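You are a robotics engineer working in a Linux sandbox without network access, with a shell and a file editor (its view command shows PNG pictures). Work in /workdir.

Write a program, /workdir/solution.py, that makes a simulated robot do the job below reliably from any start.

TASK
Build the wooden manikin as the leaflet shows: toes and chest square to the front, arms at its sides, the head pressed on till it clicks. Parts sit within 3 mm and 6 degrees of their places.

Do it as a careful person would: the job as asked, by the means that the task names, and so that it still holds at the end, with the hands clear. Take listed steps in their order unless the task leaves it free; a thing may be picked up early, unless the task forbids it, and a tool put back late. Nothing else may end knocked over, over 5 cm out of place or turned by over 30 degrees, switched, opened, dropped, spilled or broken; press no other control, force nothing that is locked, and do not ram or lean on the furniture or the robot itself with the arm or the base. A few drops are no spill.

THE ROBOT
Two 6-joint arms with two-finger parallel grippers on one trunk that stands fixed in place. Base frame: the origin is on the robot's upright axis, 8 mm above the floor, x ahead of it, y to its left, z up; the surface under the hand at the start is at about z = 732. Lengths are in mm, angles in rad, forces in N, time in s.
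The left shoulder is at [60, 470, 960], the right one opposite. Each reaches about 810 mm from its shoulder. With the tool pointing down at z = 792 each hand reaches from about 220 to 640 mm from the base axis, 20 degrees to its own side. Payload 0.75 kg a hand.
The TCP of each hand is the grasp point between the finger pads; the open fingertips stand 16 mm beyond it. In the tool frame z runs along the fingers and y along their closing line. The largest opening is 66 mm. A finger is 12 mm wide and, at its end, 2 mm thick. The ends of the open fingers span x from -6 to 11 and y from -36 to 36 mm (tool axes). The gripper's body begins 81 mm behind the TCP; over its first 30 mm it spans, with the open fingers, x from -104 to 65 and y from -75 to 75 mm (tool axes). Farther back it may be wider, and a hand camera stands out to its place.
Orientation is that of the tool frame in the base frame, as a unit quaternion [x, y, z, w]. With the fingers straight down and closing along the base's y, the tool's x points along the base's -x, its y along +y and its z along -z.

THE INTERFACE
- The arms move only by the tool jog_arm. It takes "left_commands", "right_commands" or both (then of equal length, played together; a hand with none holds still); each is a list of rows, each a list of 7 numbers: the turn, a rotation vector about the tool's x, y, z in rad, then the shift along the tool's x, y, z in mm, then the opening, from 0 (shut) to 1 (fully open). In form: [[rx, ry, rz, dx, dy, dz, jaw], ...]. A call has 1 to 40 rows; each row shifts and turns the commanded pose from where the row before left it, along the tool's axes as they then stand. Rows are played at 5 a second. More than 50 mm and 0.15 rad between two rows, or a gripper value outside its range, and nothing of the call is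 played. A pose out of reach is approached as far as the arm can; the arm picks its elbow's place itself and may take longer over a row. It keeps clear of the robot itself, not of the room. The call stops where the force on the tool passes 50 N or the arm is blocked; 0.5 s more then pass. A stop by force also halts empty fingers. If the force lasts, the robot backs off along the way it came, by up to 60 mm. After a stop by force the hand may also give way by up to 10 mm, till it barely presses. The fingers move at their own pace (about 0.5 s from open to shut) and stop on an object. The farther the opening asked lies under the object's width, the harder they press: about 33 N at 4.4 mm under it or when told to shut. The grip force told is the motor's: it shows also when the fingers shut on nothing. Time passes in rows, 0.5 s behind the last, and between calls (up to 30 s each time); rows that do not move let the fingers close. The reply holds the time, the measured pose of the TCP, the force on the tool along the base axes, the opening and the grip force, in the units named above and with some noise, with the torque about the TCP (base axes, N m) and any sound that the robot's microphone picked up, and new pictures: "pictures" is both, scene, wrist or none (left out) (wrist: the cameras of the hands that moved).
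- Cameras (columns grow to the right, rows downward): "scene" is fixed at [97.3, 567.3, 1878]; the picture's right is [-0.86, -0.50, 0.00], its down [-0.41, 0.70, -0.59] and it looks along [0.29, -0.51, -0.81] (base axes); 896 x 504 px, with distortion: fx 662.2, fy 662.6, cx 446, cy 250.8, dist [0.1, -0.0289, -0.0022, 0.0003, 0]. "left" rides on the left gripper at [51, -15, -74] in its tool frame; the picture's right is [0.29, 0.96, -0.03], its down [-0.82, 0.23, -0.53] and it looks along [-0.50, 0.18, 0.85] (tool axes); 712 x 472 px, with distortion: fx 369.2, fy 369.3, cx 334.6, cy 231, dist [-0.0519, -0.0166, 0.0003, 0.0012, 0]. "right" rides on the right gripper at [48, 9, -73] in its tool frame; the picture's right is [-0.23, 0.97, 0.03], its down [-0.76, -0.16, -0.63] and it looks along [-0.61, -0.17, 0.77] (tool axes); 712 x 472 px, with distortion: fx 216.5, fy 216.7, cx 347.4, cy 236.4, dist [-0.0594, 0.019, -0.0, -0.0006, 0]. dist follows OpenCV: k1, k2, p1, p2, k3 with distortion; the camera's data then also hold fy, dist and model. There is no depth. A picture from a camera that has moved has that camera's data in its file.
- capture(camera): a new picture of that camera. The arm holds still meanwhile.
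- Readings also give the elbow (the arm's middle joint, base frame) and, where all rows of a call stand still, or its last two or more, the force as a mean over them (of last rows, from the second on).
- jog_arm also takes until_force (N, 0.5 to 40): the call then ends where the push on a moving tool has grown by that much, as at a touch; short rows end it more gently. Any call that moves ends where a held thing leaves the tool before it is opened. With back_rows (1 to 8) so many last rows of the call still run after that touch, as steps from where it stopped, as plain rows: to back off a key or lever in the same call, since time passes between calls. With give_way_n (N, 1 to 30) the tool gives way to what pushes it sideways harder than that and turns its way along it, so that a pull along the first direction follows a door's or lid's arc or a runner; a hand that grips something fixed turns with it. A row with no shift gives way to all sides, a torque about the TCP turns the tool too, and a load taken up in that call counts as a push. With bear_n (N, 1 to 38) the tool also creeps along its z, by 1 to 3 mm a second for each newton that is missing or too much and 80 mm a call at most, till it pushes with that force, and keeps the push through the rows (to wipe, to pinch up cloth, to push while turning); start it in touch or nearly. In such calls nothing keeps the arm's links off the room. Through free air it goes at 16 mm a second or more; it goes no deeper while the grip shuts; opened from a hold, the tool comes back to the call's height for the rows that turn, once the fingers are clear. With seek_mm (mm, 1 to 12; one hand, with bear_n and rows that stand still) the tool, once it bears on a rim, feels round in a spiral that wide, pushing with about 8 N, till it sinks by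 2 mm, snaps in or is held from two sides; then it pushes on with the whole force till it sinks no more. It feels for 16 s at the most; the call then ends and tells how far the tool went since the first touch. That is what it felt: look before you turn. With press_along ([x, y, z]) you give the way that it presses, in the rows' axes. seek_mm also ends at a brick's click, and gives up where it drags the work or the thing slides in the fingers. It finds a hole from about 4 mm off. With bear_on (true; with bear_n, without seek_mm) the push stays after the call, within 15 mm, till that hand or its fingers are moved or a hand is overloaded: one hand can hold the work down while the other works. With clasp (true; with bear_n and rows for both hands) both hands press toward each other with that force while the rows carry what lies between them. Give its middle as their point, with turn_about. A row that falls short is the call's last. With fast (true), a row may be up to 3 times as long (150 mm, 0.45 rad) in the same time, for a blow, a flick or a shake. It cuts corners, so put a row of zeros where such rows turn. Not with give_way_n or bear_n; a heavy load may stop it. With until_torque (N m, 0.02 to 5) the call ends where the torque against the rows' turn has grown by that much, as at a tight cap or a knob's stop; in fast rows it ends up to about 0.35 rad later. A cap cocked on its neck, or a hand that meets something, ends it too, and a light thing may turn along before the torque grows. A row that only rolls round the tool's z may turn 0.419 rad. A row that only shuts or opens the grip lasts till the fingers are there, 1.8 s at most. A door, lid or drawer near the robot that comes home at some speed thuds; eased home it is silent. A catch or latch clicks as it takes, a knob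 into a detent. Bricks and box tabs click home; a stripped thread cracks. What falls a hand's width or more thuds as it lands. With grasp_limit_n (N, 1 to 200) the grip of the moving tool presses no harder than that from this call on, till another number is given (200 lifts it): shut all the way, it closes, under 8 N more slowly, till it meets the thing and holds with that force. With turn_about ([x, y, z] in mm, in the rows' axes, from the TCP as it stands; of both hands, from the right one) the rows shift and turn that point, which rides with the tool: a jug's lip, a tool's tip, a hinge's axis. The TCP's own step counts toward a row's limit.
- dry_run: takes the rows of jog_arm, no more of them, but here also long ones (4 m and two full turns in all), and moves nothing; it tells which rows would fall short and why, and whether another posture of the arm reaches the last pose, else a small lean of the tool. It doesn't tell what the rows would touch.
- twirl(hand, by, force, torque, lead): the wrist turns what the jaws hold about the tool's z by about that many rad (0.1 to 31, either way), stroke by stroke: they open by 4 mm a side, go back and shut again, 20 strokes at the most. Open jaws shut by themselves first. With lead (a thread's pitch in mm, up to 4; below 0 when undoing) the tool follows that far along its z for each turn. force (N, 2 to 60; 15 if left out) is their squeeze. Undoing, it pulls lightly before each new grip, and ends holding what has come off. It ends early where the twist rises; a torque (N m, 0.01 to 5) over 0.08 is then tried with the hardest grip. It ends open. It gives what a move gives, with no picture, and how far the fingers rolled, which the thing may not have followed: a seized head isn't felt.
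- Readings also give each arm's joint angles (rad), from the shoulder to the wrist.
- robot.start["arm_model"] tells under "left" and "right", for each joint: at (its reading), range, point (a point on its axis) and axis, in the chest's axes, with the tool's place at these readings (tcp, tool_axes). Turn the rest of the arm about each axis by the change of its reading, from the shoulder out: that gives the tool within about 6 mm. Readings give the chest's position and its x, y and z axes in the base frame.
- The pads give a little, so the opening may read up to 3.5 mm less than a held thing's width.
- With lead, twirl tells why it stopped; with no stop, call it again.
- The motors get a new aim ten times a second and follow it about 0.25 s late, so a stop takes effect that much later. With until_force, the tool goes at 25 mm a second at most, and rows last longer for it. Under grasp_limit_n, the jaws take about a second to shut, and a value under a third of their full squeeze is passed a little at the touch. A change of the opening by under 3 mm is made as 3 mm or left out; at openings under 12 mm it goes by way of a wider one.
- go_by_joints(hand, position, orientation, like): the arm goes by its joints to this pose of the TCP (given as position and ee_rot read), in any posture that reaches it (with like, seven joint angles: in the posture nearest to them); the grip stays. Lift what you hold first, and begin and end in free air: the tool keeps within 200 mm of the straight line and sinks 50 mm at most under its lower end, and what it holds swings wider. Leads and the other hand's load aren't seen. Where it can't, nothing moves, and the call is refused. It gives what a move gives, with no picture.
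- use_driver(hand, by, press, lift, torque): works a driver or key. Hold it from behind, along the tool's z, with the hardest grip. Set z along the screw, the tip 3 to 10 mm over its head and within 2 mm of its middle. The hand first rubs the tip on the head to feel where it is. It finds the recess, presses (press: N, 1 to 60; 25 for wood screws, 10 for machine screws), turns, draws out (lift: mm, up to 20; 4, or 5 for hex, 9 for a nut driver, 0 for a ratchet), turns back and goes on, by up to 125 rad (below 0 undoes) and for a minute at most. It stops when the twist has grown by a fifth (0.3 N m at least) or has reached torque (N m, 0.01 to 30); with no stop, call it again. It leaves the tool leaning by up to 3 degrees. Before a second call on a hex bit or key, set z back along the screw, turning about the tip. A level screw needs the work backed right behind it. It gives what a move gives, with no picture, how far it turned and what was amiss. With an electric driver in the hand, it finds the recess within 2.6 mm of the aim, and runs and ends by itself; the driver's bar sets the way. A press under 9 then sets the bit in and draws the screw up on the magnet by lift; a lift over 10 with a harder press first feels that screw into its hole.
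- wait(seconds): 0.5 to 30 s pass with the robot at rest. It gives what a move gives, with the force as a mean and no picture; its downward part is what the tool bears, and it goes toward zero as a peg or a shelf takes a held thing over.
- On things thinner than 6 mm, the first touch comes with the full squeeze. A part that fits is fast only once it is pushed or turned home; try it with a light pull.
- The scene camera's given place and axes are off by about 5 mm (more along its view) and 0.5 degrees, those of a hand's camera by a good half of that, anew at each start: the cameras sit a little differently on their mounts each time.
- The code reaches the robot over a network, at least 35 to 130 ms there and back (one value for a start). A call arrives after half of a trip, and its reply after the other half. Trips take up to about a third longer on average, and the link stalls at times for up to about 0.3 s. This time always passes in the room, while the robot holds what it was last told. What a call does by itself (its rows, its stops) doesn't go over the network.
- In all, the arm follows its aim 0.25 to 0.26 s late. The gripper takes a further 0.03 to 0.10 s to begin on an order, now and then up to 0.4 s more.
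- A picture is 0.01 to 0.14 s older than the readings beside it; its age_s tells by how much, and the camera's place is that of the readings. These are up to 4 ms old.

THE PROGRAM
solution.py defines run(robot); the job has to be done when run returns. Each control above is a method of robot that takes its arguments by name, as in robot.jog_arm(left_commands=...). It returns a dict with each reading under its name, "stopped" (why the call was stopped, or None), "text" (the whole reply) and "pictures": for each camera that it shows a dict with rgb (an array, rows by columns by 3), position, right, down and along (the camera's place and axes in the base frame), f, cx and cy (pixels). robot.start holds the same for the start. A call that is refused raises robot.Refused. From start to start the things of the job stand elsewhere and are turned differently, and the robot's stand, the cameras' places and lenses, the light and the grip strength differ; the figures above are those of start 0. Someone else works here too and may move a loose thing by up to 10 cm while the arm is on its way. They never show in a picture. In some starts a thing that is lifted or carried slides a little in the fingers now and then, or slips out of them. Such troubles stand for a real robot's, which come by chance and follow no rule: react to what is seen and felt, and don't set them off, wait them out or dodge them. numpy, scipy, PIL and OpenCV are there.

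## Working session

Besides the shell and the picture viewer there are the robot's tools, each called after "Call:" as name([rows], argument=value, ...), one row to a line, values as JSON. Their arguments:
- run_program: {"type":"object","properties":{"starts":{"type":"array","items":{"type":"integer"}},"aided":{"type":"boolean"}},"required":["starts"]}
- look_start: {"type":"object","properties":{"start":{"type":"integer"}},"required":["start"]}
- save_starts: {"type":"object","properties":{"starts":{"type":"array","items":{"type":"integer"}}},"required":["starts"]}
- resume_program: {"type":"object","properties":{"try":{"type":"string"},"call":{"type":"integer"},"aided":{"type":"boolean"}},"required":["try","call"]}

Start 0 reads:
time_s: 0.0
left_position: [271.1, 104.5, 1064.9]
left_ee_rot: [0.0, 1.0, 0.005, -0.003]
left_ft_force: [-0.5, 0.1, -0.5]
left_wrist_torque: [0.0, 0.0, 0.02]
left_grip_width: 65.9
left_gripper_force: 0.1
left_joint angles: [1.047, 0.229, 0.0, 1.257, 0.0, 1.67, 1.047]
left_elbow: [122.8, 360.9, 1238.8]
right_position: [326.2, -136.1, 1009.0]
right_ee_rot: [0.0, 1.0, -0.005, -0.005]
right_ft_force: [-0.7, -0.3, -0.1]
right_wrist_torque: [-0.02, -0.03, 0.0]
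right_grip_width: 65.9
right_gripper_force: 0.0
right_joint angles: [0.897, 0.248, 0.0, 1.415, 0.002, 1.494, 0.895]
right_elbow: [142.0, -367.1, 1235.9]
chest position: [-0.2, 0.1, 959.9]
chest axes: [[1.0, 0.0, 0.0], [0.0, 1.0, 0.0], [0.0, 0.0, 1.0]]
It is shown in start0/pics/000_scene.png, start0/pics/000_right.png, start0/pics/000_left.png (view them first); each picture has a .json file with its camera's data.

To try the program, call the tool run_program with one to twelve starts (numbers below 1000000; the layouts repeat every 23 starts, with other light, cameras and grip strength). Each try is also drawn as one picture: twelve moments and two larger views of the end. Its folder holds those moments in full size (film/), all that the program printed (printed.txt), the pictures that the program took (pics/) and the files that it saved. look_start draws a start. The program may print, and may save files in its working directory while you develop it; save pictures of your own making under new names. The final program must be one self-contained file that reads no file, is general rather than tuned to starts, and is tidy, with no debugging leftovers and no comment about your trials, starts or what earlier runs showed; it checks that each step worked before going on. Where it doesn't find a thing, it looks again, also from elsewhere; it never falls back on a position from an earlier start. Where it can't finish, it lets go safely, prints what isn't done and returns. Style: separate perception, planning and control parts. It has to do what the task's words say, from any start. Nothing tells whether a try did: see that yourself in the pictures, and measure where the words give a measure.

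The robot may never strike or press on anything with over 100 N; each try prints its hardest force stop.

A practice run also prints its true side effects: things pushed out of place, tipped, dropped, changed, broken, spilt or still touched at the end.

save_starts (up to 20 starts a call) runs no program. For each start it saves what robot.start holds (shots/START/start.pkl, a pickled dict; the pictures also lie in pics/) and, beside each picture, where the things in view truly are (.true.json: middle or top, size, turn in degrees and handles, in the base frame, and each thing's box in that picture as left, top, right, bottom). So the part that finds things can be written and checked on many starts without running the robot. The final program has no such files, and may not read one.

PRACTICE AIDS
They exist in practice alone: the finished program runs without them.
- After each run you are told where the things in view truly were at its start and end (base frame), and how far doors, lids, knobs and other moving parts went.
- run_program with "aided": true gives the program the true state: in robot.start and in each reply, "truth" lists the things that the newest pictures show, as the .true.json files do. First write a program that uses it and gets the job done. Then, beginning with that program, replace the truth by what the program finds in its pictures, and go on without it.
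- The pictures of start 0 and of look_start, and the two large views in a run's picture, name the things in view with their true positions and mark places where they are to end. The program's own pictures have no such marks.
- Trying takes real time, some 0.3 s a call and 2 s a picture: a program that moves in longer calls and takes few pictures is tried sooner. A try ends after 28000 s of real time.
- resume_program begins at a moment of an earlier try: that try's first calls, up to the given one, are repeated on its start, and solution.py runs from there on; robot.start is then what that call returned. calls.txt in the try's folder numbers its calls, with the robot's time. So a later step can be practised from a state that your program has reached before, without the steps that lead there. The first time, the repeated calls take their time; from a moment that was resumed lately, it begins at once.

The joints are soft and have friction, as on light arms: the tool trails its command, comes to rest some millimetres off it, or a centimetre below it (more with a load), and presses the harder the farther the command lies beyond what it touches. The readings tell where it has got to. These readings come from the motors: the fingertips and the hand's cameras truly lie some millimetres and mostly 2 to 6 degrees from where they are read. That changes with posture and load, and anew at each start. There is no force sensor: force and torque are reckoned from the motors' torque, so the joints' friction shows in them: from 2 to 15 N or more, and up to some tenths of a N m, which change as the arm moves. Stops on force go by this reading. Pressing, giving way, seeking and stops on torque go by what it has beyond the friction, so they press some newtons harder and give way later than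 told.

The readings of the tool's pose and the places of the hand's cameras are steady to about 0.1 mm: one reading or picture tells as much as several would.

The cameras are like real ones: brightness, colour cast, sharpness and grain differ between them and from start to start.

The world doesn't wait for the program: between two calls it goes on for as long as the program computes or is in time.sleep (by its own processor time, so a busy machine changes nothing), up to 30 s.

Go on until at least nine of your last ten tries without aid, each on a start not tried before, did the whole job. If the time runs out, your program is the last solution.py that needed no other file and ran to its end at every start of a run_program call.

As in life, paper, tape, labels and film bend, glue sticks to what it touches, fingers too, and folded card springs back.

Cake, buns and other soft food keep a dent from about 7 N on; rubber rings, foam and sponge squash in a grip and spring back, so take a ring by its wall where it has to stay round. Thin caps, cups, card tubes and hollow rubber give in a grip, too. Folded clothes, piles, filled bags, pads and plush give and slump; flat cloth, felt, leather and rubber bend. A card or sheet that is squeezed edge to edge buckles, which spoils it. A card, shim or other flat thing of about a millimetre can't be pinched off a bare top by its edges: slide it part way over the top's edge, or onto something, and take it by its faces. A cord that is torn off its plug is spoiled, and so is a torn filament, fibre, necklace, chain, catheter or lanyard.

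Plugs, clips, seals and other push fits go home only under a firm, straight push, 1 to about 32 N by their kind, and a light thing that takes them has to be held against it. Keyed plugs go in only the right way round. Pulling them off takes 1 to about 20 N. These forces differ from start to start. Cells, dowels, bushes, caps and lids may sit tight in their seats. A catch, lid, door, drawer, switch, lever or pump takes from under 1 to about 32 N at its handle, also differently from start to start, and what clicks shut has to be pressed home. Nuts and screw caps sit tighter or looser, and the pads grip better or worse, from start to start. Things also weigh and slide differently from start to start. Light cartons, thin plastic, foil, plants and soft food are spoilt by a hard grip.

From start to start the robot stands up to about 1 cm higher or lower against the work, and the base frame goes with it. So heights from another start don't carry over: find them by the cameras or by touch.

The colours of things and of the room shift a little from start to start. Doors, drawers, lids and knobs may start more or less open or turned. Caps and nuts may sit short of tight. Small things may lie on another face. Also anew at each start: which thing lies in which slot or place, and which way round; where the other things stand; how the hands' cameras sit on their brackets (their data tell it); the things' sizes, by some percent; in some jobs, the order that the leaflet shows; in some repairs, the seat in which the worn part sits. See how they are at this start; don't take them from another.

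```bash
cd /workdir && ls -laR . | head -50 && cat start0/pics/*.json && nproc && free -g && python3 -c "import cv2, scipy, numpy; print(cv2.__version__, scipy.__version__, numpy.__version__)"
```

```text
.:
total 16
drwxr-xr-x  4 agent agent 4096 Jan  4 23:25 .
drwxr-xr-x 22 root  root  4096 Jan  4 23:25 ..
drwxr-xr-x  2 agent agent 4096 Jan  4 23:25 pics
drwxr-xr-x  3 agent agent 4096 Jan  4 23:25 start0

./pics:
total 8
drwxr-xr-x 2 agent agent 4096 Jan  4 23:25 .
drwxr-xr-x 4 agent agent 4096 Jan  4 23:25 ..

./start0:
total 12
drwxr-xr-x 3 agent agent 4096 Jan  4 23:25 .
drwxr-xr-x 4 agent agent 4096 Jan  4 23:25 ..
drwxr-xr-x 2 agent agent 4096 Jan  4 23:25 pics

./start0/pics:
total 1472
drwxr-xr-x 2 agent agent   4096 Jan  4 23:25 .
drwxr-xr-x 3 agent agent   4096 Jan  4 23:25 ..
-rw-r--r-- 1 agent agent    274 Jan  1  1970 000_left.json
-rw-r--r-- 1 agent agent 431173 Jan  1  1970 000_left.png
-rw-r--r-- 1 agent agent    274 Jan  1  1970 000_right.json
-rw-r--r-- 1 agent agent 366909 Jan  1  1970 000_right.png
-rw-r--r-- 1 agent agent    272 Jan  1  1970 000_scene.json
-rw-r--r-- 1 agent agent 681035 Jan  1  1970 000_scene.png
{"position": [219.4, 89.0, 1138.3], "right": [-0.2883, 0.9566, 0.0415], "down": [0.8211, 0.2248, 0.5247], "along": [0.4926, 0.1853, -0.8503], "f": 369.2, "cx": 334.6, "cy": 231.0, "fy": 369.3, "dist": [-0.0519, -0.0166, 0.0003, 0.0012, 0], "model": "radial", "age_s": 0.045}{"position": [278.1, -125.9, 1082.7], "right": [0.2264, 0.9731, -0.0433], "down": [0.7626, -0.1494, 0.6293], "along": [0.6059, -0.1755, -0.776], "f": 216.5, "cx": 347.4, "cy": 236.4, "fy": 216.7, "dist": [-0.0594, 0.019, -0.0, -0.0006, 0], "model": "radial", "age_s": 0.032}{"position": [97.3, 567.3, 1878.0], "right": [-0.8648, -0.5021, 0.0], "down": [-0.4069, 0.7007, -0.5861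], "along": [0.2943, -0.5068, -0.8103], "f": 662.2, "cx": 446.0, "cy": 250.8, "fy": 662.6, "dist": [0.1, -0.0289, -0.0022, 0.0003, 0], "model": "radial", "age_s": 0.056}2
               total        used        free      shared  buff/cache   available
Mem:               3           0           3           0           0           3
Swap:              0           0           0
4.12.0 1.16.1 2.3.5
```

View /workdir/start0/pics/000_scene.png

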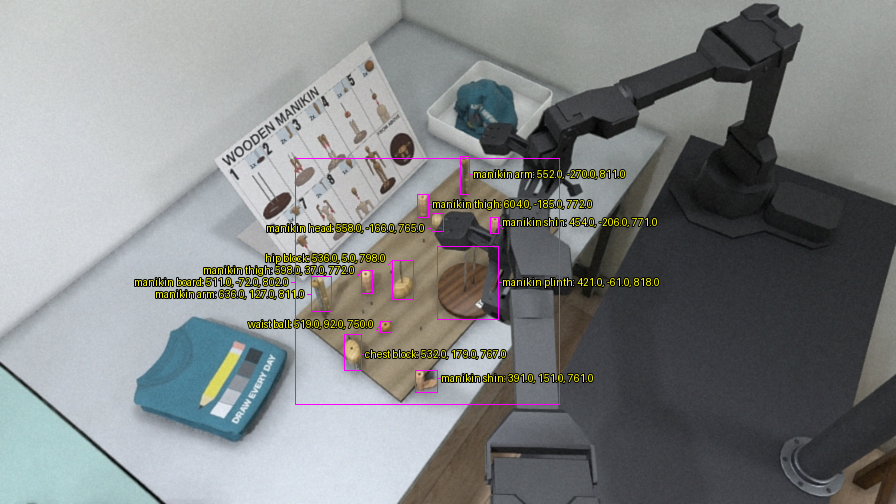

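View /workdir/start0/pics/000_right.png

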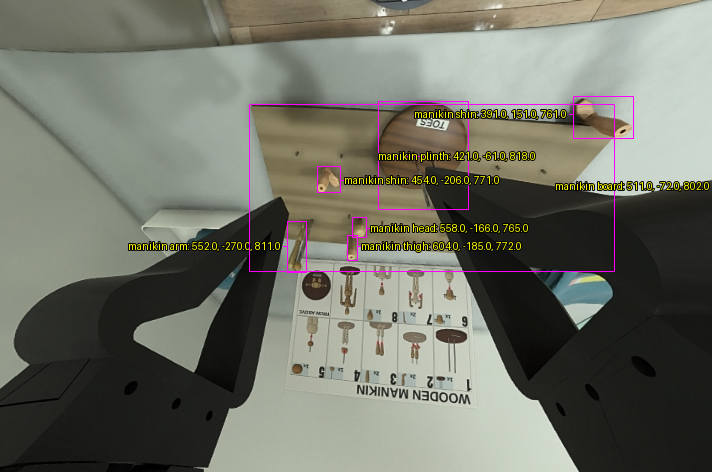

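View /workdir/start0/pics/000_left.png

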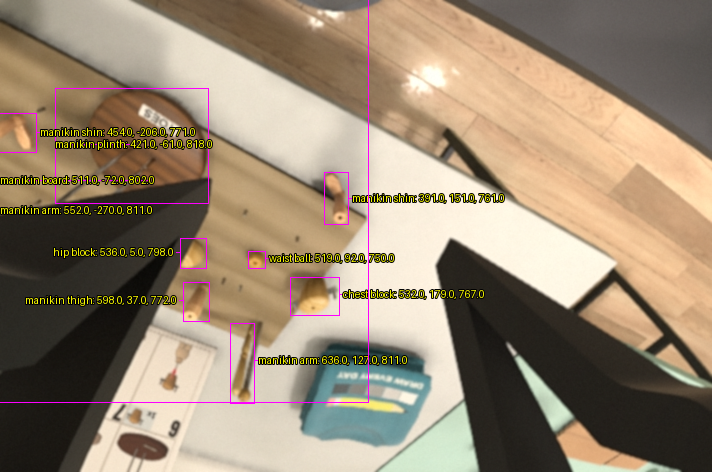

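Call:
save_starts(starts=[0,1,2,3,4,5,6,7,8,9,10,11])

```text
shots/0: start.pkl, pics/000_scene.true.json, pics/000_right.true.json, pics/000_left.true.json
shots/1: start.pkl, pics/000_scene.true.json, pics/000_right.true.json, pics/000_left.true.json
shots/2: start.pkl, pics/000_scene.true.json, pics/000_right.true.json, pics/000_left.true.json
shots/3: start.pkl, pics/000_scene.true.json, pics/000_right.true.json, pics/000_left.true.json
shots/4: start.pkl, pics/000_scene.true.json, pics/000_right.true.json, pics/000_left.true.json
shots/5: start.pkl, pics/000_scene.true.json, pics/000_right.true.json, pics/000_left.true.json
shots/6: start.pkl, pics/000_scene.true.json, pics/000_right.true.json, pics/000_left.true.json
shots/7: start.pkl, pics/000_scene.true.json, pics/000_right.true.json, pics/000_left.true.json
shots/8: start.pkl, pics/000_scene.true.json, pics/000_right.true.json, pics/000_left.true.json
shots/9: start.pkl, pics/000_scene.true.json, pics/000_right.true.json, pics/000_left.true.json
shots/10: start.pkl, pics/000_scene.true.json, pics/000_right.true.json, pics/000_left.true.json
shots/11: start.pkl, pics/000_scene.true.json, pics/000_right.true.json, pics/000_left.true.json
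```

```bash
cd /workdir && ls -R shots/0 && cat shots/0/pics/000_scene.true.json && python3 -c "
import pickle
d=pickle.load(open('shots/0/start.pkl','rb'))
for k,v in d.items():
    if k=='pictures':
        for c,p in v.items():
            print(c,{a:(b if a!='rgb' else b.shape) for a,b in p.items()})
    else: print(k,repr(v))
"
```

```text
shots/0:
pics
start.pkl

shots/0/pics:
000_left.json
000_left.png
000_left.true.json
000_right.json
000_right.png
000_right.true.json
000_scene.json
000_scene.png
000_scene.true.json
{"time_s": 0.0, "things": [{"name": "manikin plinth", "centre": [421.0, -61.0, 818.0], "size": [127.0, 127.0, 151.0], "yaw": -104.0, "tilt": 0, "foot_top_z": [743.0, 893.0], "box": [437, 246, 498, 319]}, {"name": "manikin shin", "centre": [391.0, 151.0, 761.0], "size": [17.0, 40.0, 57.0], "yaw": -43.0, "tilt": 0, "foot_top_z": [732.0, 790.0], "box": [415, 370, 437, 392]}, {"name": "manikin thigh", "centre": [598.0, 37.0, 772.0], "size": [22.0, 22.0, 59.0], "yaw": 158.0, "tilt": 0, "foot_top_z": [743.0, 802.0], "box": [361, 270, 372, 293]}, {"name": "manikin shin", "centre": [454.0, -206.0, 771.0], "size": [17.0, 40.0, 57.0], "yaw": 115.0, "tilt": 0, "foot_top_z": [743.0, 800.0], "box": [490, 217, 498, 233]}, {"name": "manikin thigh", "centre": [604.0, -185.0, 772.0], "size": [22.0, 22.0, 59.0], "yaw": 153.0, "tilt": 0, "foot_top_z": [743.0, 802.0], "box": [417, 194, 428, 217]}, {"name": "hip block", "centre": [536.0, 5.0, 798.0], "size": [49.0, 31.0, 110.0], "yaw": 74.0, "tilt": 0, "foot_top_z": [743.0, 853.0], "box": [392, 260, 413, 299]}, {"name": "waist ball", "centre": [519.0, 92.0, 750.0], "size": [22.0, 22.0, 15.0], "yaw": -75.0, "tilt": 0, "foot_top_z": [743.0, 758.0], "box": [380, 321, 391, 332]}, {"name": "chest block", "centre": [532.0, 179.0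, 767.0], "size": [68.0, 29.0, 49.0], "yaw": -41.0, "tilt": 0, "foot_top_z": [743.0, 792.0], "box": [344, 334, 361, 370]}, {"name": "manikin arm", "centre": [636.0, 127.0, 811.0], "size": [30.0, 15.0, 119.0], "yaw": -99.0, "tilt": 3, "foot_top_z": [751.0, 872.0], "box": [311, 276, 331, 311]}, {"name": "manikin arm", "centre": [552.0, -270.0, 811.0], "size": [30.0, 15.0, 119.0], "yaw": -99.0, "tilt": 3, "foot_top_z": [751.0, 872.0], "box": [460, 156, 469, 194]}, {"name": "manikin head", "centre": [558.0, -166.0, 765.0], "size": [26.0, 26.0, 45.0], "yaw": 160.0, "tilt": 0, "foot_top_z": [743.0, 788.0], "box": [431, 213, 443, 231]}, {"name": "manikin board", "centre": [511.0, -72.0, 802.0], "size": [513.0, 277.0, 139.0], "yaw": -99.0, "tilt": 0, "foot_top_z": [732.0, 872.0], "box": [295, 158, 559, 404]}]}stopped None
text 'time_s: 0.0\nleft_position: [271.1, 104.5, 1064.9]\nleft_ee_rot: [0.0, 1.0, 0.005, -0.003]\nleft_ft_force: [-0.5, 0.1, -0.5]\nleft_wrist_torque: [0.0, 0.0, 0.02]\nleft_grip_width: 65.9\nleft_gripper_force: 0.1\nleft_joint angles: [1.047, 0.229, 0.0, 1.257, 0.0, 1.67, 1.047]\nleft_elbow: [122.8, 360.9, 1238.8]\nright_position: [326.2, -136.1, 1009.0]\nright_ee_rot: [0.0, 1.0, -0.005, -0.005]\nright_ft_force: [-0.7, -0.3, -0.1]\nright_wrist_torque: [-0.02, -0.03, 0.0]\nright_grip_width: 65.9\nright_gripper_force: 0.0\nright_joint angles: [0.897, 0.248, 0.0, 1.415, 0.002, 1.494, 0.895]\nright_elbow: [142.0, -367.1, 1235.9]\nchest position: [-0.2, 0.1, 959.9]\nchest axes: [[1.0, 0.0, 0.0], [0.0, 1.0, 0.0], [0.0, 0.0, 1.0]]'
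time_s 0.0
left_position [271.1, 104.5, 1064.9]
left_ee_rot [0.0, 1.0, 0.005, -0.003]
left_ft_force [-0.5, 0.1, -0.5]
left_wrist_torque [0.0, 0.0, 0.02]
left_grip_width 65.9
left_gripper_force 0.1
left_joint angles [1.047, 0.229, 0.0, 1.257, 0.0, 1.67, 1.047]
left_elbow [122.8, 360.9, 1238.8]
right_position [326.2, -136.1, 1009.0]
right_ee_rot [0.0, 1.0, -0.005, -0.005]
right_ft_force [-0.7, -0.3, -0.1]
right_wrist_torque [-0.02, -0.03, 0.0]
right_grip_width 65.9
right_gripper_force 0.0
right_joint angles [0.897, 0.248, 0.0, 1.415, 0.002, 1.494, 0.895]
right_elbow [142.0, -367.1, 1235.9]
chest position [-0.2, 0.1, 959.9]
chest axes [[1.0, 0.0, 0.0], [0.0, 1.0, 0.0], [0.0, 0.0, 1.0]]
scene {'position': array([  97.3,  567.3, 1878. ]), 'right': array([-0.8648, -0.5021,  0.    ]), 'down': array([-0.4069,  0.7007, -0.5861]), 'along': array([ 0.2943, -0.5068, -0.8103]), 'f': 662.2, 'cx': 446.0, 'cy': 250.8, 'fy': 662.6, 'dist': array([ 0.1   , -0.0289, -0.0022,  0.0003,  0.    ]), 'model': 'radial', 'age_s': 0.056, 'rgb': (504, 896, 3)}
right {'position': array([ 278.1, -125.9, 1082.7]), 'right': array([ 0.2264,  0.9731, -0.0433]), 'down': array([ 0.7626, -0.1494,  0.6293]), 'along': array([ 0.6059, -0.1755, -0.776 ]), 'f': 216.5, 'cx': 347.4, 'cy': 236.4, 'fy': 216.7, 'dist': array([-0.0594,  0.019 , -0.    , -0.0006,  0.    ]), 'model': 'radial', 'age_s': 0.032, 'rgb': (472, 712, 3)}
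left {'position': array([ 219.4,   89. , 1138.3]), 'right': array([-0.2883,  0.9566,  0.0415]), 'down': array([0.8211, 0.2248, 0.5247]), 'along': array([ 0.4926,  0.1853, -0.8503]), 'f': 369.2, 'cx': 334.6, 'cy': 231.0, 'fy': 369.3, 'dist': array([-0.0519, -0.0166,  0.0003,  0.0012,  0.    ]), 'model': 'radial', 'age_s': 0.045, 'rgb': (472, 712, 3)}
arm_model {'left': {'at': [1.04667, 0.22829, 0.0, 1.25594, 0.00017, 1.67011, 1.0465], 'range': [[-3.05433, 3.05433], [-1.81514, 1.22173], [0.0, 0.0], [0.03491, 3.10669], [-3.05433, 3.05433], [-1.8326, 2.19911], [-3.05433, 3.05433]], 'point': [[60.0, 470.0, -48.0], [60.0, 470.0, 0.0], [60.0, 470.0, 0.0], [123.0, 361.0, 278.7], [222.7, 188.5, 296.0], [272.6, 102.3, 304.7], [271.9, 103.4, 200.0]], 'axis': [[0.0, 0.0, -1.0], [0.8658, 0.5004, 0.0], [0.0, 0.0, 0.0], [0.8658, 0.5004, 0.0], [-0.4985, 0.8625, -0.0865], [0.8658, 0.5004, -0.0001], [0.0065, -0.0109, 0.9999]], 'slides': [False, False, False, False, False, False, False], 'tcp': [271.3, 104.4, 105.0], 'tool_axes': [[-1.0, -0.0006, 0.0057], [-0.0006, 0.9999, 0.0109], [-0.0057, 0.0109, -0.9999]]}, 'right': {'at': [0.89692, 0.24731, 0.0, 1.41546, 0.00244, 1.49348, 0.89518], 'range': [[-3.05433, 3.05433], [-1.81514, 1.22173], [0.0, 0.0], [0.03491, 3.10669], [-3.05433, 3.05433], [-1.8326, 2.19911], [-3.05433, 3.05433]], 'point': [[60.0, -470.0, -48.1], [60.0, -470.0, 0.0], [60.0, -470.0, 0.0], [141.8, -367.5, 276.3], [266.1, -211.9, 257.9], [328.3, -134.1, 248.7], [327.1, -135.1, 144.0]], 'axis': [[0.0, 0.0, 1.0], [-0.7814, 0.624, 0.0], [0.0, 0.0, 0.0], [-0.7814, 0.624, 0.0], [0.6213, 0.7781, -0.0918], [-0.7813, 0.6242, 0.0025], [-0.0111, -0.01, -0.9999]], 'slides': [False, False, False, False, False, False, False], 'tcp': [326.1, -136.0, 49.0], 'tool_axes': [[-0.9999, -0.0008,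 0.0103], [-0.0009, 1.0, -0.0099], [-0.0103, -0.01, -0.9999]]}}
```

Call:
save_starts(starts=[12,13,14,15,16,17,18,19,20,21,22])

```text
shots/12: start.pkl, pics/000_scene.true.json, pics/000_right.true.json, pics/000_left.true.json
shots/13: start.pkl, pics/000_scene.true.json, pics/000_right.true.json, pics/000_left.true.json
shots/14: start.pkl, pics/000_scene.true.json, pics/000_right.true.json, pics/000_left.true.json
shots/15: start.pkl, pics/000_scene.true.json, pics/000_right.true.json, pics/000_left.true.json
shots/16: start.pkl, pics/000_scene.true.json, pics/000_right.true.json, pics/000_left.true.json
shots/17: start.pkl, pics/000_scene.true.json, pics/000_right.true.json, pics/000_left.true.json
shots/18: start.pkl, pics/000_scene.true.json, pics/000_right.true.json, pics/000_left.true.json
shots/19: start.pkl, pics/000_scene.true.json, pics/000_right.true.json, pics/000_left.true.json
shots/20: start.pkl, pics/000_scene.true.json, pics/000_right.true.json, pics/000_left.true.json
shots/21: start.pkl, pics/000_scene.true.json, pics/000_right.true.json, pics/000_left.true.json
shots/22: start.pkl, pics/000_scene.true.json, pics/000_right.true.json, pics/000_left.true.json
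```

```bash
cd /workdir && mkdir -p tmp && cat > tmp/mont.py <<'E'
import cv2, numpy as np, sys
def mont(files, cols, out, scale=1.0):
    ims=[cv2.imread(f) if isinstance(f,str) else f for f in files]
    ims=[cv2.resize(i,None,fx=scale,fy=scale,interpolation=cv2.INTER_AREA if scale<1 else cv2.INTER_CUBIC) for i in ims]
    h=max(i.shape[0] for i in ims); w=max(i.shape[1] for i in ims)
    rows=(len(ims)+cols-1)//cols
    M=np.zeros((rows*h,cols*w,3),np.uint8)
    for k,i in enumerate(ims):
        M[(k//cols)*h:(k//cols)*h+i.shape[0],(k%cols)*w:(k%cols)*w+i.shape[1]]=i
    cv2.imwrite(out,M)
if __name__=='__main__':
    mont(sys.argv[4:],int(sys.argv[2]),sys.argv[1],float(sys.argv[3]))
E
python3 tmp/mont.py tmp/m1.png 2 1 shots/{1,2,3,4,5,6}/pics/000_scene.png
python3 - <<'E'
import json,pickle,numpy as np
for s in range(23):
    d=pickle.load(open(f'shots/{s}/start.pkl','rb'))
    print('---',s,d['left_position'],d['right_position'],[ (c,p['rgb'].shape[:2],p['f'],p['position'].tolist()) for c,p in d['pictures'].items()], d['arm_model']['left']['point'][1], d['arm_model']['right']['point'][1])
    seen={}
    for c in ['scene','left','right']:
        for t in json.load(open(f'shots/{s}/pics/000_{c}.true.json'))['things']:
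            seen[(t['name'],tuple(t['centre']))]=t
    for t in seen.values(): print('  ',t['name'],t['centre'],t['size'],t['yaw'],t['tilt'],t['foot_top_z'])
E
```

```text
--- 0 [271.1, 104.5, 1064.9] [326.2, -136.1, 1009.0] [('scene', (504, 896), 662.2, [97.3, 567.3, 1878.0]), ('right', (472, 712), 216.5, [278.1, -125.9, 1082.7]), ('left', (472, 712), 369.2, [219.4, 89.0, 1138.3])] [60.0, 470.0, 0.0] [60.0, -470.0, 0.0]
   manikin plinth [421.0, -61.0, 818.0] [127.0, 127.0, 151.0] -104.0 0 [743.0, 893.0]
   manikin shin [391.0, 151.0, 761.0] [17.0, 40.0, 57.0] -43.0 0 [732.0, 790.0]
   manikin thigh [598.0, 37.0, 772.0] [22.0, 22.0, 59.0] 158.0 0 [743.0, 802.0]
   manikin shin [454.0, -206.0, 771.0] [17.0, 40.0, 57.0] 115.0 0 [743.0, 800.0]
   manikin thigh [604.0, -185.0, 772.0] [22.0, 22.0, 59.0] 153.0 0 [743.0, 802.0]
   hip block [536.0, 5.0, 798.0] [49.0, 31.0, 110.0] 74.0 0 [743.0, 853.0]
   waist ball [519.0, 92.0, 750.0] [22.0, 22.0, 15.0] -75.0 0 [743.0, 758.0]
   chest block [532.0, 179.0, 767.0] [68.0, 29.0, 49.0] -41.0 0 [743.0, 792.0]
   manikin arm [636.0, 127.0, 811.0] [30.0, 15.0, 119.0] -99.0 3 [751.0, 872.0]
   manikin arm [552.0, -270.0, 811.0] [30.0, 15.0, 119.0] -99.0 3 [751.0, 872.0]
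   manikin head [558.0, -166.0, 765.0] [26.0, 26.0, 45.0] 160.0 0 [743.0, 788.0]
   manikin board [511.0, -72.0, 802.0] [513.0, 277.0, 139.0] -99.0 0 [732.0, 872.0]
--- 1 [283.8, 60.1, 1065.9] [407.5, -331.1, 999.5] [('scene', (504, 896), 620.3, [216.7, 616.0, 1381.1]), ('right', (472, 712), 230.9, [352.7, -314.1, 1075.3]), ('left', (472, 712), 300.2, [228.7, 49.3, 1137.0])] [60.0, 470.0, 0.0] [60.0, -470.0, 0.0]
   manikin plinth [384.0, -97.0, 815.0] [126.0, 126.0, 149.0] 15.0 0 [740.0, 889.0]
   manikin shin [473.0, 130.0, 769.0] [17.0, 40.0, 57.0] -47.0 0 [740.0, 797.0]
   manikin thigh [611.0, -51.0, 770.0] [21.0, 21.0, 59.0] 177.0 0 [740.0, 799.0]
   manikin shin [651.0, -255.0, 769.0] [17.0, 40.0, 57.0] 41.0 0 [740.0, 797.0]
   manikin thigh [543.0, -220.0, 770.0] [21.0, 21.0, 59.0] 155.0 0 [740.0, 799.0]
   hip block [502.0, -105.0, 795.0] [49.0, 30.0, 109.0] -15.0 0 [740.0, 849.0]
   waist ball [507.0, -251.0, 748.0] [22.0, 22.0, 15.0] 93.0 0 [740.0, 755.0]
   chest block [368.0, 220.0, 754.0] [67.0, 28.0, 49.0] 156.0 0 [730.0, 779.0]
   manikin arm [589.0, 182.0, 808.0] [29.0, 15.0, 117.0] -85.0 3 [749.0, 868.0]
   manikin arm [598.0, -218.0, 808.0] [29.0, 15.0, 117.0] -85.0 3 [749.0, 868.0]
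   manikin head [560.0, -153.0, 751.0] [26.0, 26.0, 45.0] -38.0 77 [730.0, 771.0]Traceback (most recent call last):
  File "<stdin>", line 9, in <module>
KeyError: 'size'
```

View /workdir/tmp/m1.png

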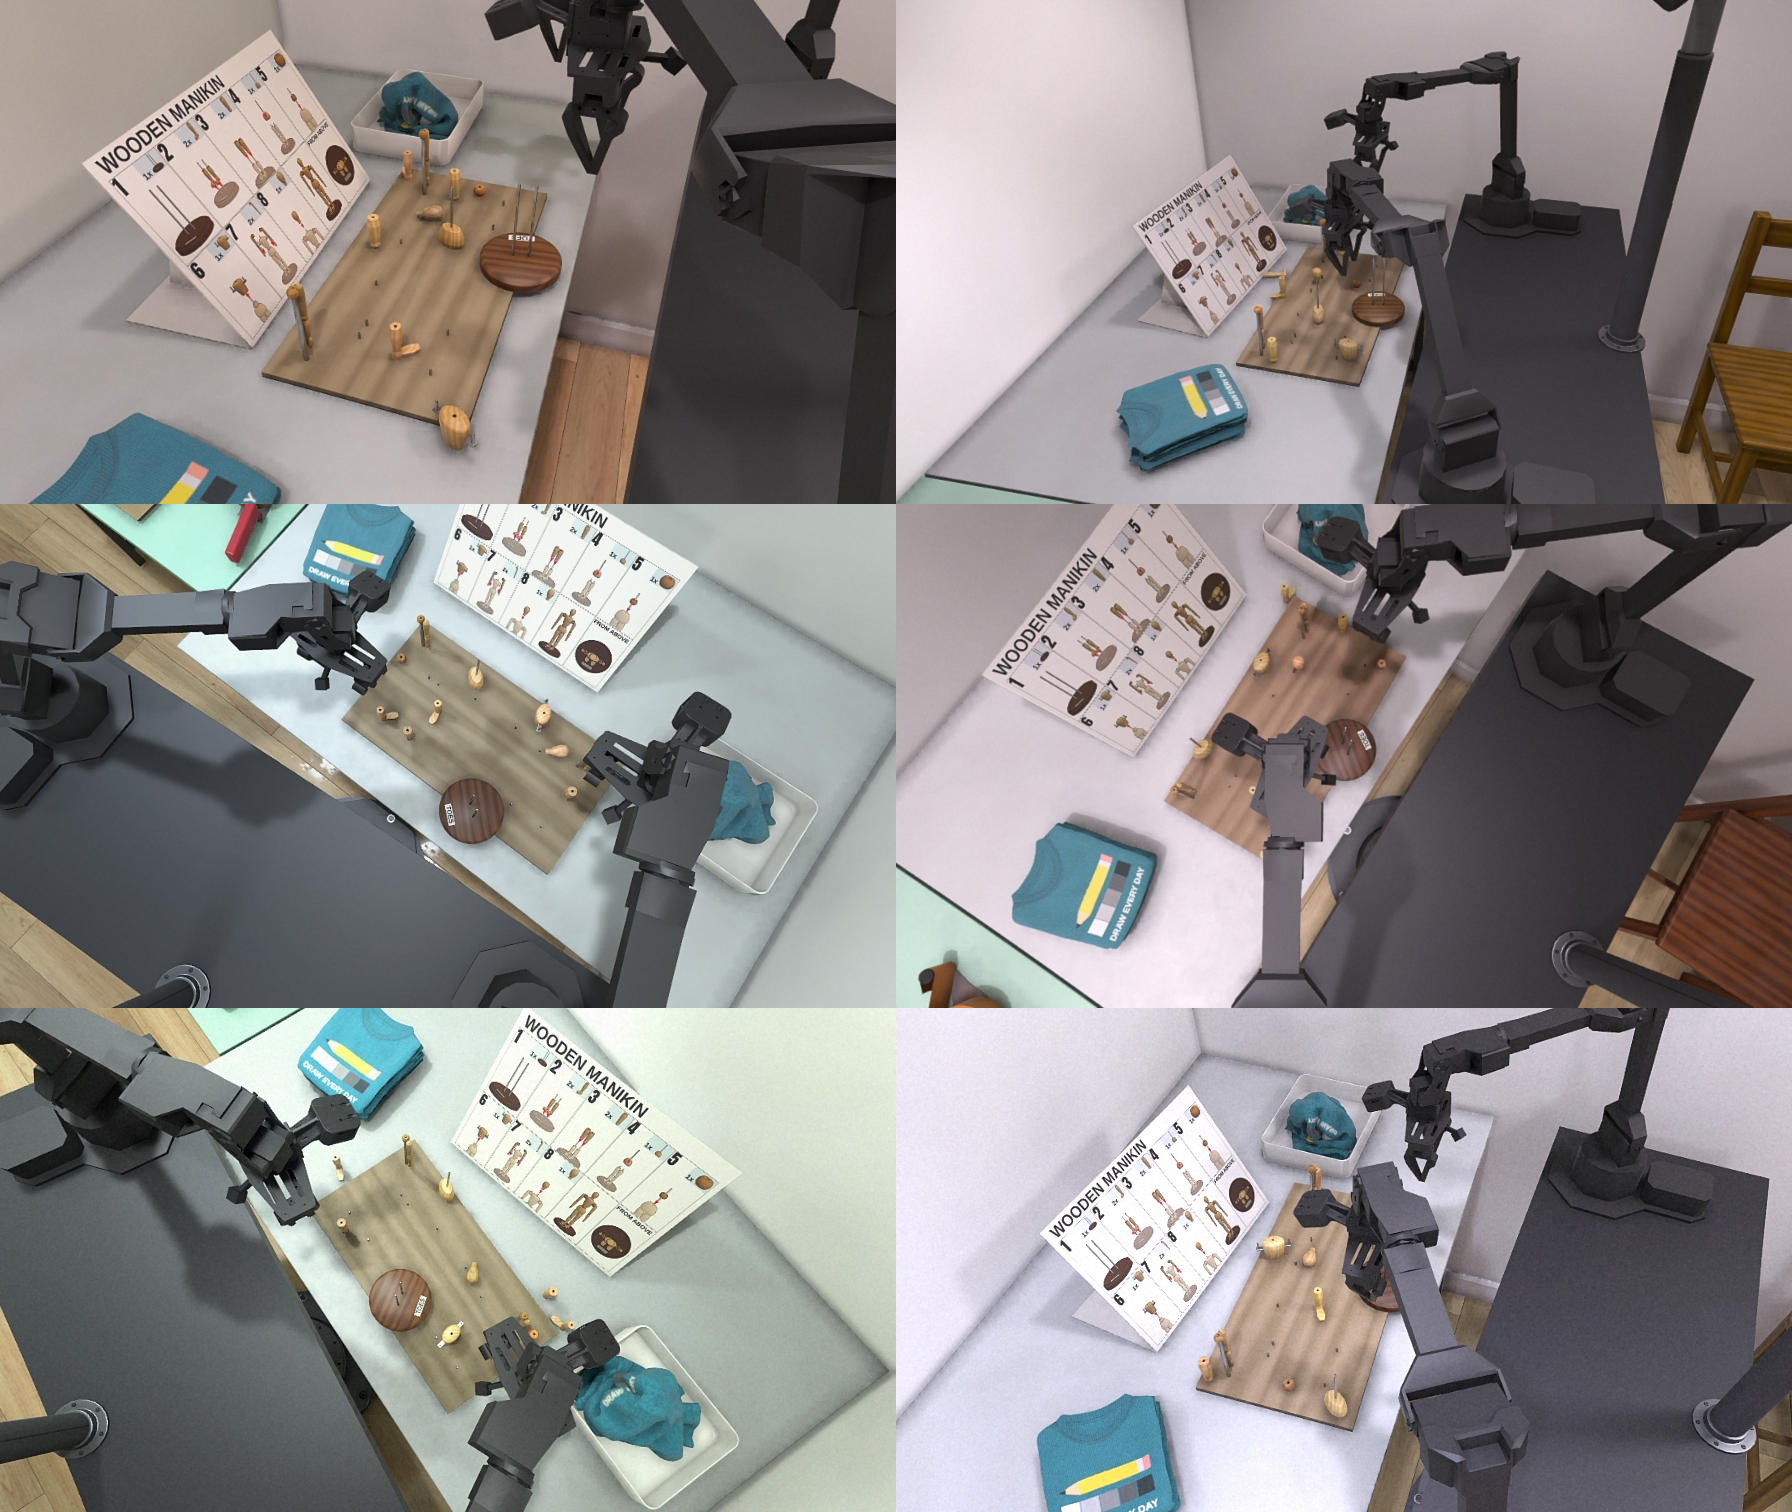

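```bash
cd /workdir && cat > tmp/truth.py <<'E'
import json,pickle,numpy as np
def things(s):
    seen={}
    for c in ['scene','left','right']:
        for t in json.load(open(f'/workdir/shots/{s}/pics/000_{c}.true.json'))['things']:
            key=(t['name'],str(t.get('centre',t.get('top'))))
            seen[key]=t
    return list(seen.values())
E
python3 - <<'E'
import sys; sys.path.insert(0,'tmp')
from truth import *
import collections
D=collections.defaultdict(list)
for s in range(23):
    d=pickle.load(open(f'shots/{s}/start.pkl','rb'))
    print('---',s,np.round(d['left_position']),np.round(d['right_position']),[ (c[0],p['f']) for c,p in d['pictures'].items()], np.round(d['pictures']['scene']['position']))
    for t in things(s):
        D[t['name']].append((s,t))
for n in D:
    print(n,len(D[n]))
for n in ['manikin plinth','manikin head','manikin board']:
    for s,t in D[n]: print(s,{k:v for k,v in t.items() if k not in('box',)}.values())
E
```

```text
--- 0 [ 271.  104. 1065.] [ 326. -136. 1009.] [('s', 662.2), ('r', 216.5), ('l', 369.2)] [  97.  567. 1878.]
--- 1 [ 284.   60. 1066.] [ 408. -331. 1000.] [('s', 620.3), ('r', 230.9), ('l', 300.2)] [ 217.  616. 1381.]
--- 2 [351.  45. 967.] [ 364. -207. 1055.] [('s', 682.3), ('r', 214.7), ('l', 211.8)] [  32. 1226. 1713.]
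--- 3 [352.  42. 982.] [ 392. -394. 1072.] [('s', 517.9), ('r', 315.1), ('l', 212.7)] [ 191. -245. 1751.]
--- 4 [353.  20. 963.] [ 368. -270. 1023.] [('s', 486.4), ('r', 190.8), ('l', 185.4)] [ 253.   78. 1734.]
--- 5 [ 272.  103. 1069.] [ 411. -268.  987.] [('s', 509.2), ('r', 198.3), ('l', 211.3)] [ 297. -190. 1729.]
--- 6 [ 339.  104. 1048.] [ 365. -203. 1007.] [('s', 675.6), ('r', 217.0), ('l', 248.7)] [ 133.  658. 1824.]
--- 7 [ 357.  681. 1048.] [ 263. -124. 1075.] [('s', 675.6), ('r', 255.9), ('l', 177.8)] [-120.  749. 1972.]
--- 8 [ 339.  102. 1023.] [ 308. -175. 1090.] [('s', 689.1), ('r', 259.9), ('l', 207.0)] [ 192.  797. 1076.]
--- 9 [344.  83. 970.] [ 344. -239. 1079.] [('s', 689.1), ('r', 234.2), ('l', 205.6)] [ 297.  630. 1355.]
--- 10 [354.   2. 976.] [ 314. -318. 1066.] [('s', 668.9), ('r', 249.9), ('l', 249.0)] [ 235.  562. 1414.]
--- 11 [ 352.   35. 1021.] [ 429. -387. 1067.] [('s', 619.6), ('r', 236.1), ('l', 217.5)] [ 184. -345. 1710.]
--- 12 [ 279.   82. 1085.] [ 310. -171. 1070.] [('s', 682.3), ('r', 185.3), ('l', 192.2)] [ 125.  945. 1559.]
--- 13 [342.  89. 996.] [ 361. -210.  998.] [('s', 703.0), ('r', 209.5), ('l', 235.9)] [-486.  724. 2010.]
--- 14 [ 328.  134. 1052.] [ 313. -167. 1089.] [('s', 689.1), ('r', 200.6), ('l', 209.1)] [ 116.  -65. 2096.]
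--- 15 [ 328.  137. 1031.] [ 381. -170.  993.] [('s', 617.2), ('r', 235.4), ('l', 261.8)] [ 237. -287. 1710.]
--- 16 [354. -11. 959.] [ 402. -402. 1072.] [('s', 668.9), ('r', 223.2), ('l', 242.3)] [ 334.  860. 1534.]
--- 17 [ 312.  170. 1070.] [ 278.  -82. 1065.] [('s', 703.0), ('r', 219.3), ('l', 226.0)] [-114.  540. 1857.]
--- 18 [ 382.  641. 1043.] [ 347. -234. 1058.] [('s', 603.9), ('r', 314.2), ('l', 247.5)] [ -35.  713. 1640.]
--- 19 [340.  97. 993.] [ 304. -183. 1074.] [('s', 696.0), ('r', 229.3), ('l', 225.1)] [ 218.  641. 1318.]
--- 20 [384. 164. 976.] [ 392. -142.  976.] [('s', 668.9), ('r', 193.9), ('l', 225.2)] [-1336.  1540.  2323.]
--- 21 [337. 109. 995.] [ 302. -185. 1086.] [('s', 500.0), ('r', 181.9), ('l', 222.4)] [ 269.   16. 1751.]
--- 22 [347.  69. 969.] [ 357. -218. 1027.] [('s', 662.2), ('r', 218.0), ('l', 299.9)] [  26.  430. 1893.]
manikin plinth 23
manikin shin 46
manikin thigh 46
hip block 23
waist ball 23
chest block 23
manikin arm 46
manikin head 23
manikin board 23
teal t-shirt 8
shirt basket 6
folded teal t-shirt 18
manikin leaflet 5
red tape gun 2
brown carton back bottom flap 2
brown carton right bottom flap 1
brown carton right wall 1
0 dict_values(['manikin plinth', [421.0, -61.0, 818.0], [127.0, 127.0, 151.0], -104.0, 0, [743.0, 893.0]])
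1 dict_values(['manikin plinth', [384.0, -97.0, 815.0], [126.0, 126.0, 149.0], 15.0, 0, [740.0, 889.0]])
2 dict_values(['manikin plinth', [318.0, -87.0, 824.0], [127.0, 127.0, 151.0], 18.0, 0, [749.0, 900.0]])
3 dict_values(['manikin plinth', [300.0, -234.0, 816.0], [125.0, 125.0, 149.0], -136.0, 0, [742.0, 891.0]])
4 dict_values(['manikin plinth', [322.0, -105.0, 820.0], [127.0, 127.0, 150.0], -32.0, 0, [745.0, 895.0]])
5 dict_values(['manikin plinth', [339.0, -64.0, 813.0], [121.0, 121.0, 143.0], 41.0, 0, [742.0, 885.0]])
6 dict_values(['manikin plinth', [379.0, -110.0, 825.0], [133.0, 133.0, 157.0], 39.0, 0, [746.0, 904.0]])
7 dict_values(['manikin plinth', [417.0, 3.0, 824.0], [133.0, 133.0, 158.0], -88.0, 0, [745.0, 903.0]])
8 dict_values(['manikin plinth', [321.0, -92.0, 827.0], [125.0, 125.0, 149.0], 113.0, 0, [753.0, 902.0]])
9 dict_values(['manikin plinth', [354.0, 24.0, 827.0], [122.0, 122.0, 145.0], 71.0, 0, [755.0, 899.0]])
10 dict_values(['manikin plinth', [448.0, -96.0, 834.0], [126.0, 126.0, 150.0], 94.0, 0, [759.0, 909.0]])
11 dict_values(['manikin plinth', [357.0, -137.0, 827.0], [128.0, 128.0, 152.0], 179.0, 0, [751.0, 903.0]])
12 dict_values(['manikin plinth', [326.0, -25.0, 826.0], [129.0, 129.0, 153.0], 83.0, 0, [749.0, 903.0]])
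13 dict_values(['manikin plinth', [313.0, -199.0, 811.0], [119.0, 119.0, 141.0], 171.0, 8, [732.0, 890.0]])
14 dict_values(['manikin plinth', [320.0, 32.0, 831.0], [125.0, 125.0, 149.0], 84.0, 8, [748.0, 915.0]])
15 dict_values(['manikin plinth', [324.0, -135.0, 807.0], [116.0, 116.0, 138.0], -159.0, 7, [731.0, 884.0]])
16 dict_values(['manikin plinth', [333.0, -163.0, 818.0], [124.0, 124.0, 147.0], -179.0, 0, [744.0, 891.0]])
17 dict_values(['manikin plinth', [362.0, 1.0, 829.0], [129.0, 129.0, 153.0], 25.0, 0, [753.0, 905.0]])
18 dict_values(['manikin plinth', [332.0, -81.0, 817.0], [124.0, 124.0, 147.0], -1.0, 0, [744.0, 891.0]])
19 dict_values(['manikin plinth', [305.0, -39.0, 817.0], [127.0, 127.0, 151.0], -144.0, 0, [742.0, 893.0]])
20 dict_values(['manikin plinth', [448.0, -10.0, 832.0], [128.0, 128.0, 151.0], -103.0, 0, [756.0, 908.0]])
21 dict_values(['manikin plinth', [368.0, -12.0, 826.0], [119.0, 119.0, 141.0], 120.0, 0, [756.0, 897.0]])
22 dict_values(['manikin plinth', [299.0, -104.0, 821.0], [117.0, 117.0, 139.0], -75.0, 8, [742.0, 900.0]])
0 dict_values(['manikin head', [558.0, -166.0, 765.0], [26.0, 26.0, 45.0], 160.0, 0, [743.0, 788.0]])
1 dict_values(['manikin head', [560.0, -153.0, 751.0], [26.0, 26.0, 45.0], -38.0, 77, [730.0, 771.0]])
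2 dict_values(['manikin head', [496.0, -167.0, 772.0], [26.0, 26.0, 45.0], -63.0, 0, [749.0, 794.0]])
3 dict_values(['manikin head', [491.0, -315.0, 753.0], [26.0, 26.0, 44.0], 122.0, 76, [735.0, 771.0]])
4 dict_values(['manikin head', [497.0, -203.0, 768.0], [26.0, 26.0, 45.0], -111.0, 0, [745.0, 790.0]])
5 dict_values(['manikin head', [489.0, -89.0, 752.0], [25.0, 25.0, 43.0], 50.0, 76, [735.0, 770.0]])
6 dict_values(['manikin head', [551.0, -103.0, 758.0], [27.0, 27.0, 47.0], -75.0, 76, [739.0, 777.0]])
7 dict_values(['manikin head', [529.0, -170.0, 756.0], [28.0, 28.0, 47.0], 159.0, 77, [734.0, 778.0]])
8 dict_values(['manikin head', [429.0, -177.0, 764.0], [26.0, 26.0, 44.0], 120.0, 76, [746.0, 782.0]])
9 dict_values(['manikin head', [475.0, -102.0, 765.0], [25.0, 25.0, 43.0], 102.0, 76, [748.0, 782.0]])
10 dict_values(['manikin head', [599.0, -251.0, 770.0], [26.0, 26.0, 45.0], -160.0, 76, [752.0, 788.0]])
11 dict_values(['manikin head', [499.0, -278.0, 762.0], [26.0, 26.0, 46.0], -9.0, 76, [744.0, 781.0]])
12 dict_values(['manikin head', [513.0, -200.0, 761.0], [27.0, 27.0, 46.0], -113.0, 76, [742.0, 779.0]])
13 dict_values(['manikin head', [526.0, -198.0, 753.0], [25.0, 25.0, 42.0], 39.0, 76, [736.0, 769.0]])
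14 dict_values(['manikin head', [554.0, -152.0, 770.0], [26.0, 26.0, 44.0], -55.0, 77, [749.0, 790.0]])
15 dict_values(['manikin head', [548.0, -140.0, 751.0], [24.0, 24.0, 41.0], 121.0, 76, [735.0, 768.0]])
16 dict_values(['manikin head', [486.0, -282.0, 766.0], [26.0, 26.0, 44.0], 79.0, 0, [744.0, 788.0]])
17 dict_values(['manikin head', [519.0, -196.0, 764.0], [27.0, 27.0, 46.0], -101.0, 76, [746.0, 782.0]])
18 dict_values(['manikin head', [501.0, -224.0, 766.0], [26.0, 26.0, 44.0], 85.0, 0, [744.0, 788.0]])
19 dict_values(['manikin head', [482.0, -204.0, 753.0], [26.0, 26.0, 45.0], -54.0, 77, [732.0, 773.0]])
20 dict_values(['manikin head', [525.0, -190.0, 767.0], [26.0, 26.0, 45.0], 32.0, 77, [746.0, 788.0]])
21 dict_values(['manikin head', [545.0, -128.0, 766.0], [25.0, 25.0, 42.0], 28.0, 76, [749.0, 783.0]])
22 dict_values(['manikin head', [472.0, -284.0, 764.0], [24.0, 24.0, 42.0], 17.0, 77, [745.0, 783.0]])
0 dict_values(['manikin board', [511.0, -72.0, 802.0], [513.0, 277.0, 139.0], -99.0, 0, [732.0, 872.0]])
1 dict_values(['manikin board', [513.0, -37.0, 799.0], [507.0, 274.0, 138.0], -86.0, 0, [730.0, 868.0]])
2 dict_values(['manikin board', [438.0, -84.0, 809.0], [512.0, 277.0, 139.0], -90.0, 0, [739.0, 878.0]])
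3 dict_values(['manikin board', [433.0, -176.0, 801.0], [505.0, 273.0, 137.0], -94.0, 0, [732.0, 869.0]])
4 dict_values(['manikin board', [446.0, -83.0, 804.0], [512.0, 276.0, 139.0], -87.0, 0, [735.0, 874.0]])
5 dict_values(['manikin board', [421.0, -38.0, 798.0], [486.0, 262.0, 132.0], -85.0, 0, [732.0, 864.0]])
6 dict_values(['manikin board', [504.0, -46.0, 808.0], [536.0, 289.0, 146.0], -83.0, 0, [735.0, 881.0]])
7 dict_values(['manikin board', [503.0, -62.0, 807.0], [537.0, 290.0, 146.0], -92.0, 0, [734.0, 880.0]])
8 dict_values(['manikin board', [374.0, -41.0, 812.0], [505.0, 273.0, 137.0], -89.0, 0, [743.0, 880.0]])
9 dict_values(['manikin board', [431.0, -31.0, 812.0], [492.0, 266.0, 134.0], -94.0, 0, [745.0, 878.0]])
10 dict_values(['manikin board', [537.0, -104.0, 818.0], [509.0, 275.0, 139.0], -92.0, 0, [749.0, 887.0]])
11 dict_values(['manikin board', [439.0, -141.0, 811.0], [517.0, 279.0, 141.0], -90.0, 0, [741.0, 882.0]])
12 dict_values(['manikin board', [450.0, -65.0, 810.0], [521.0, 281.0, 142.0], -94.0, 0, [739.0, 881.0]])
13 dict_values(['manikin board', [471.0, -73.0, 798.0], [479.0, 259.0, 130.0], -95.0, 0, [733.0, 863.0]])
14 dict_values(['manikin board', [475.0, -62.0, 818.0], [505.0, 273.0, 137.0], -89.0, 0, [749.0, 886.0]])
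15 dict_values(['manikin board', [464.0, -40.0, 796.0], [468.0, 253.0, 127.0], -81.0, 0, [732.0, 859.0]])
16 dict_values(['manikin board', [457.0, -170.0, 802.0], [500.0, 270.0, 136.0], -101.0, 0, [734.0, 870.0]])
17 dict_values(['manikin board', [463.0, -44.0, 813.0], [520.0, 281.0, 141.0], -97.0, 0, [742.0, 884.0]])
18 dict_values(['manikin board', [461.0, -115.0, 802.0], [499.0, 269.0, 136.0], -95.0, 0, [734.0, 870.0]])
19 dict_values(['manikin board', [428.0, -73.0, 801.0], [513.0, 277.0, 140.0], -95.0, 0, [731.0, 871.0]])
20 dict_values(['manikin board', [497.0, -10.0, 816.0], [515.0, 278.0, 140.0], -93.0, 0, [746.0, 886.0]])
21 dict_values(['manikin board', [461.0, -2.0, 811.0], [481.0, 260.0, 131.0], -88.0, 0, [746.0, 877.0]])
22 dict_values(['manikin board', [446.0, -135.0, 809.0], [473.0, 255.0, 129.0], -95.0, 0, [744.0, 873.0]])
```

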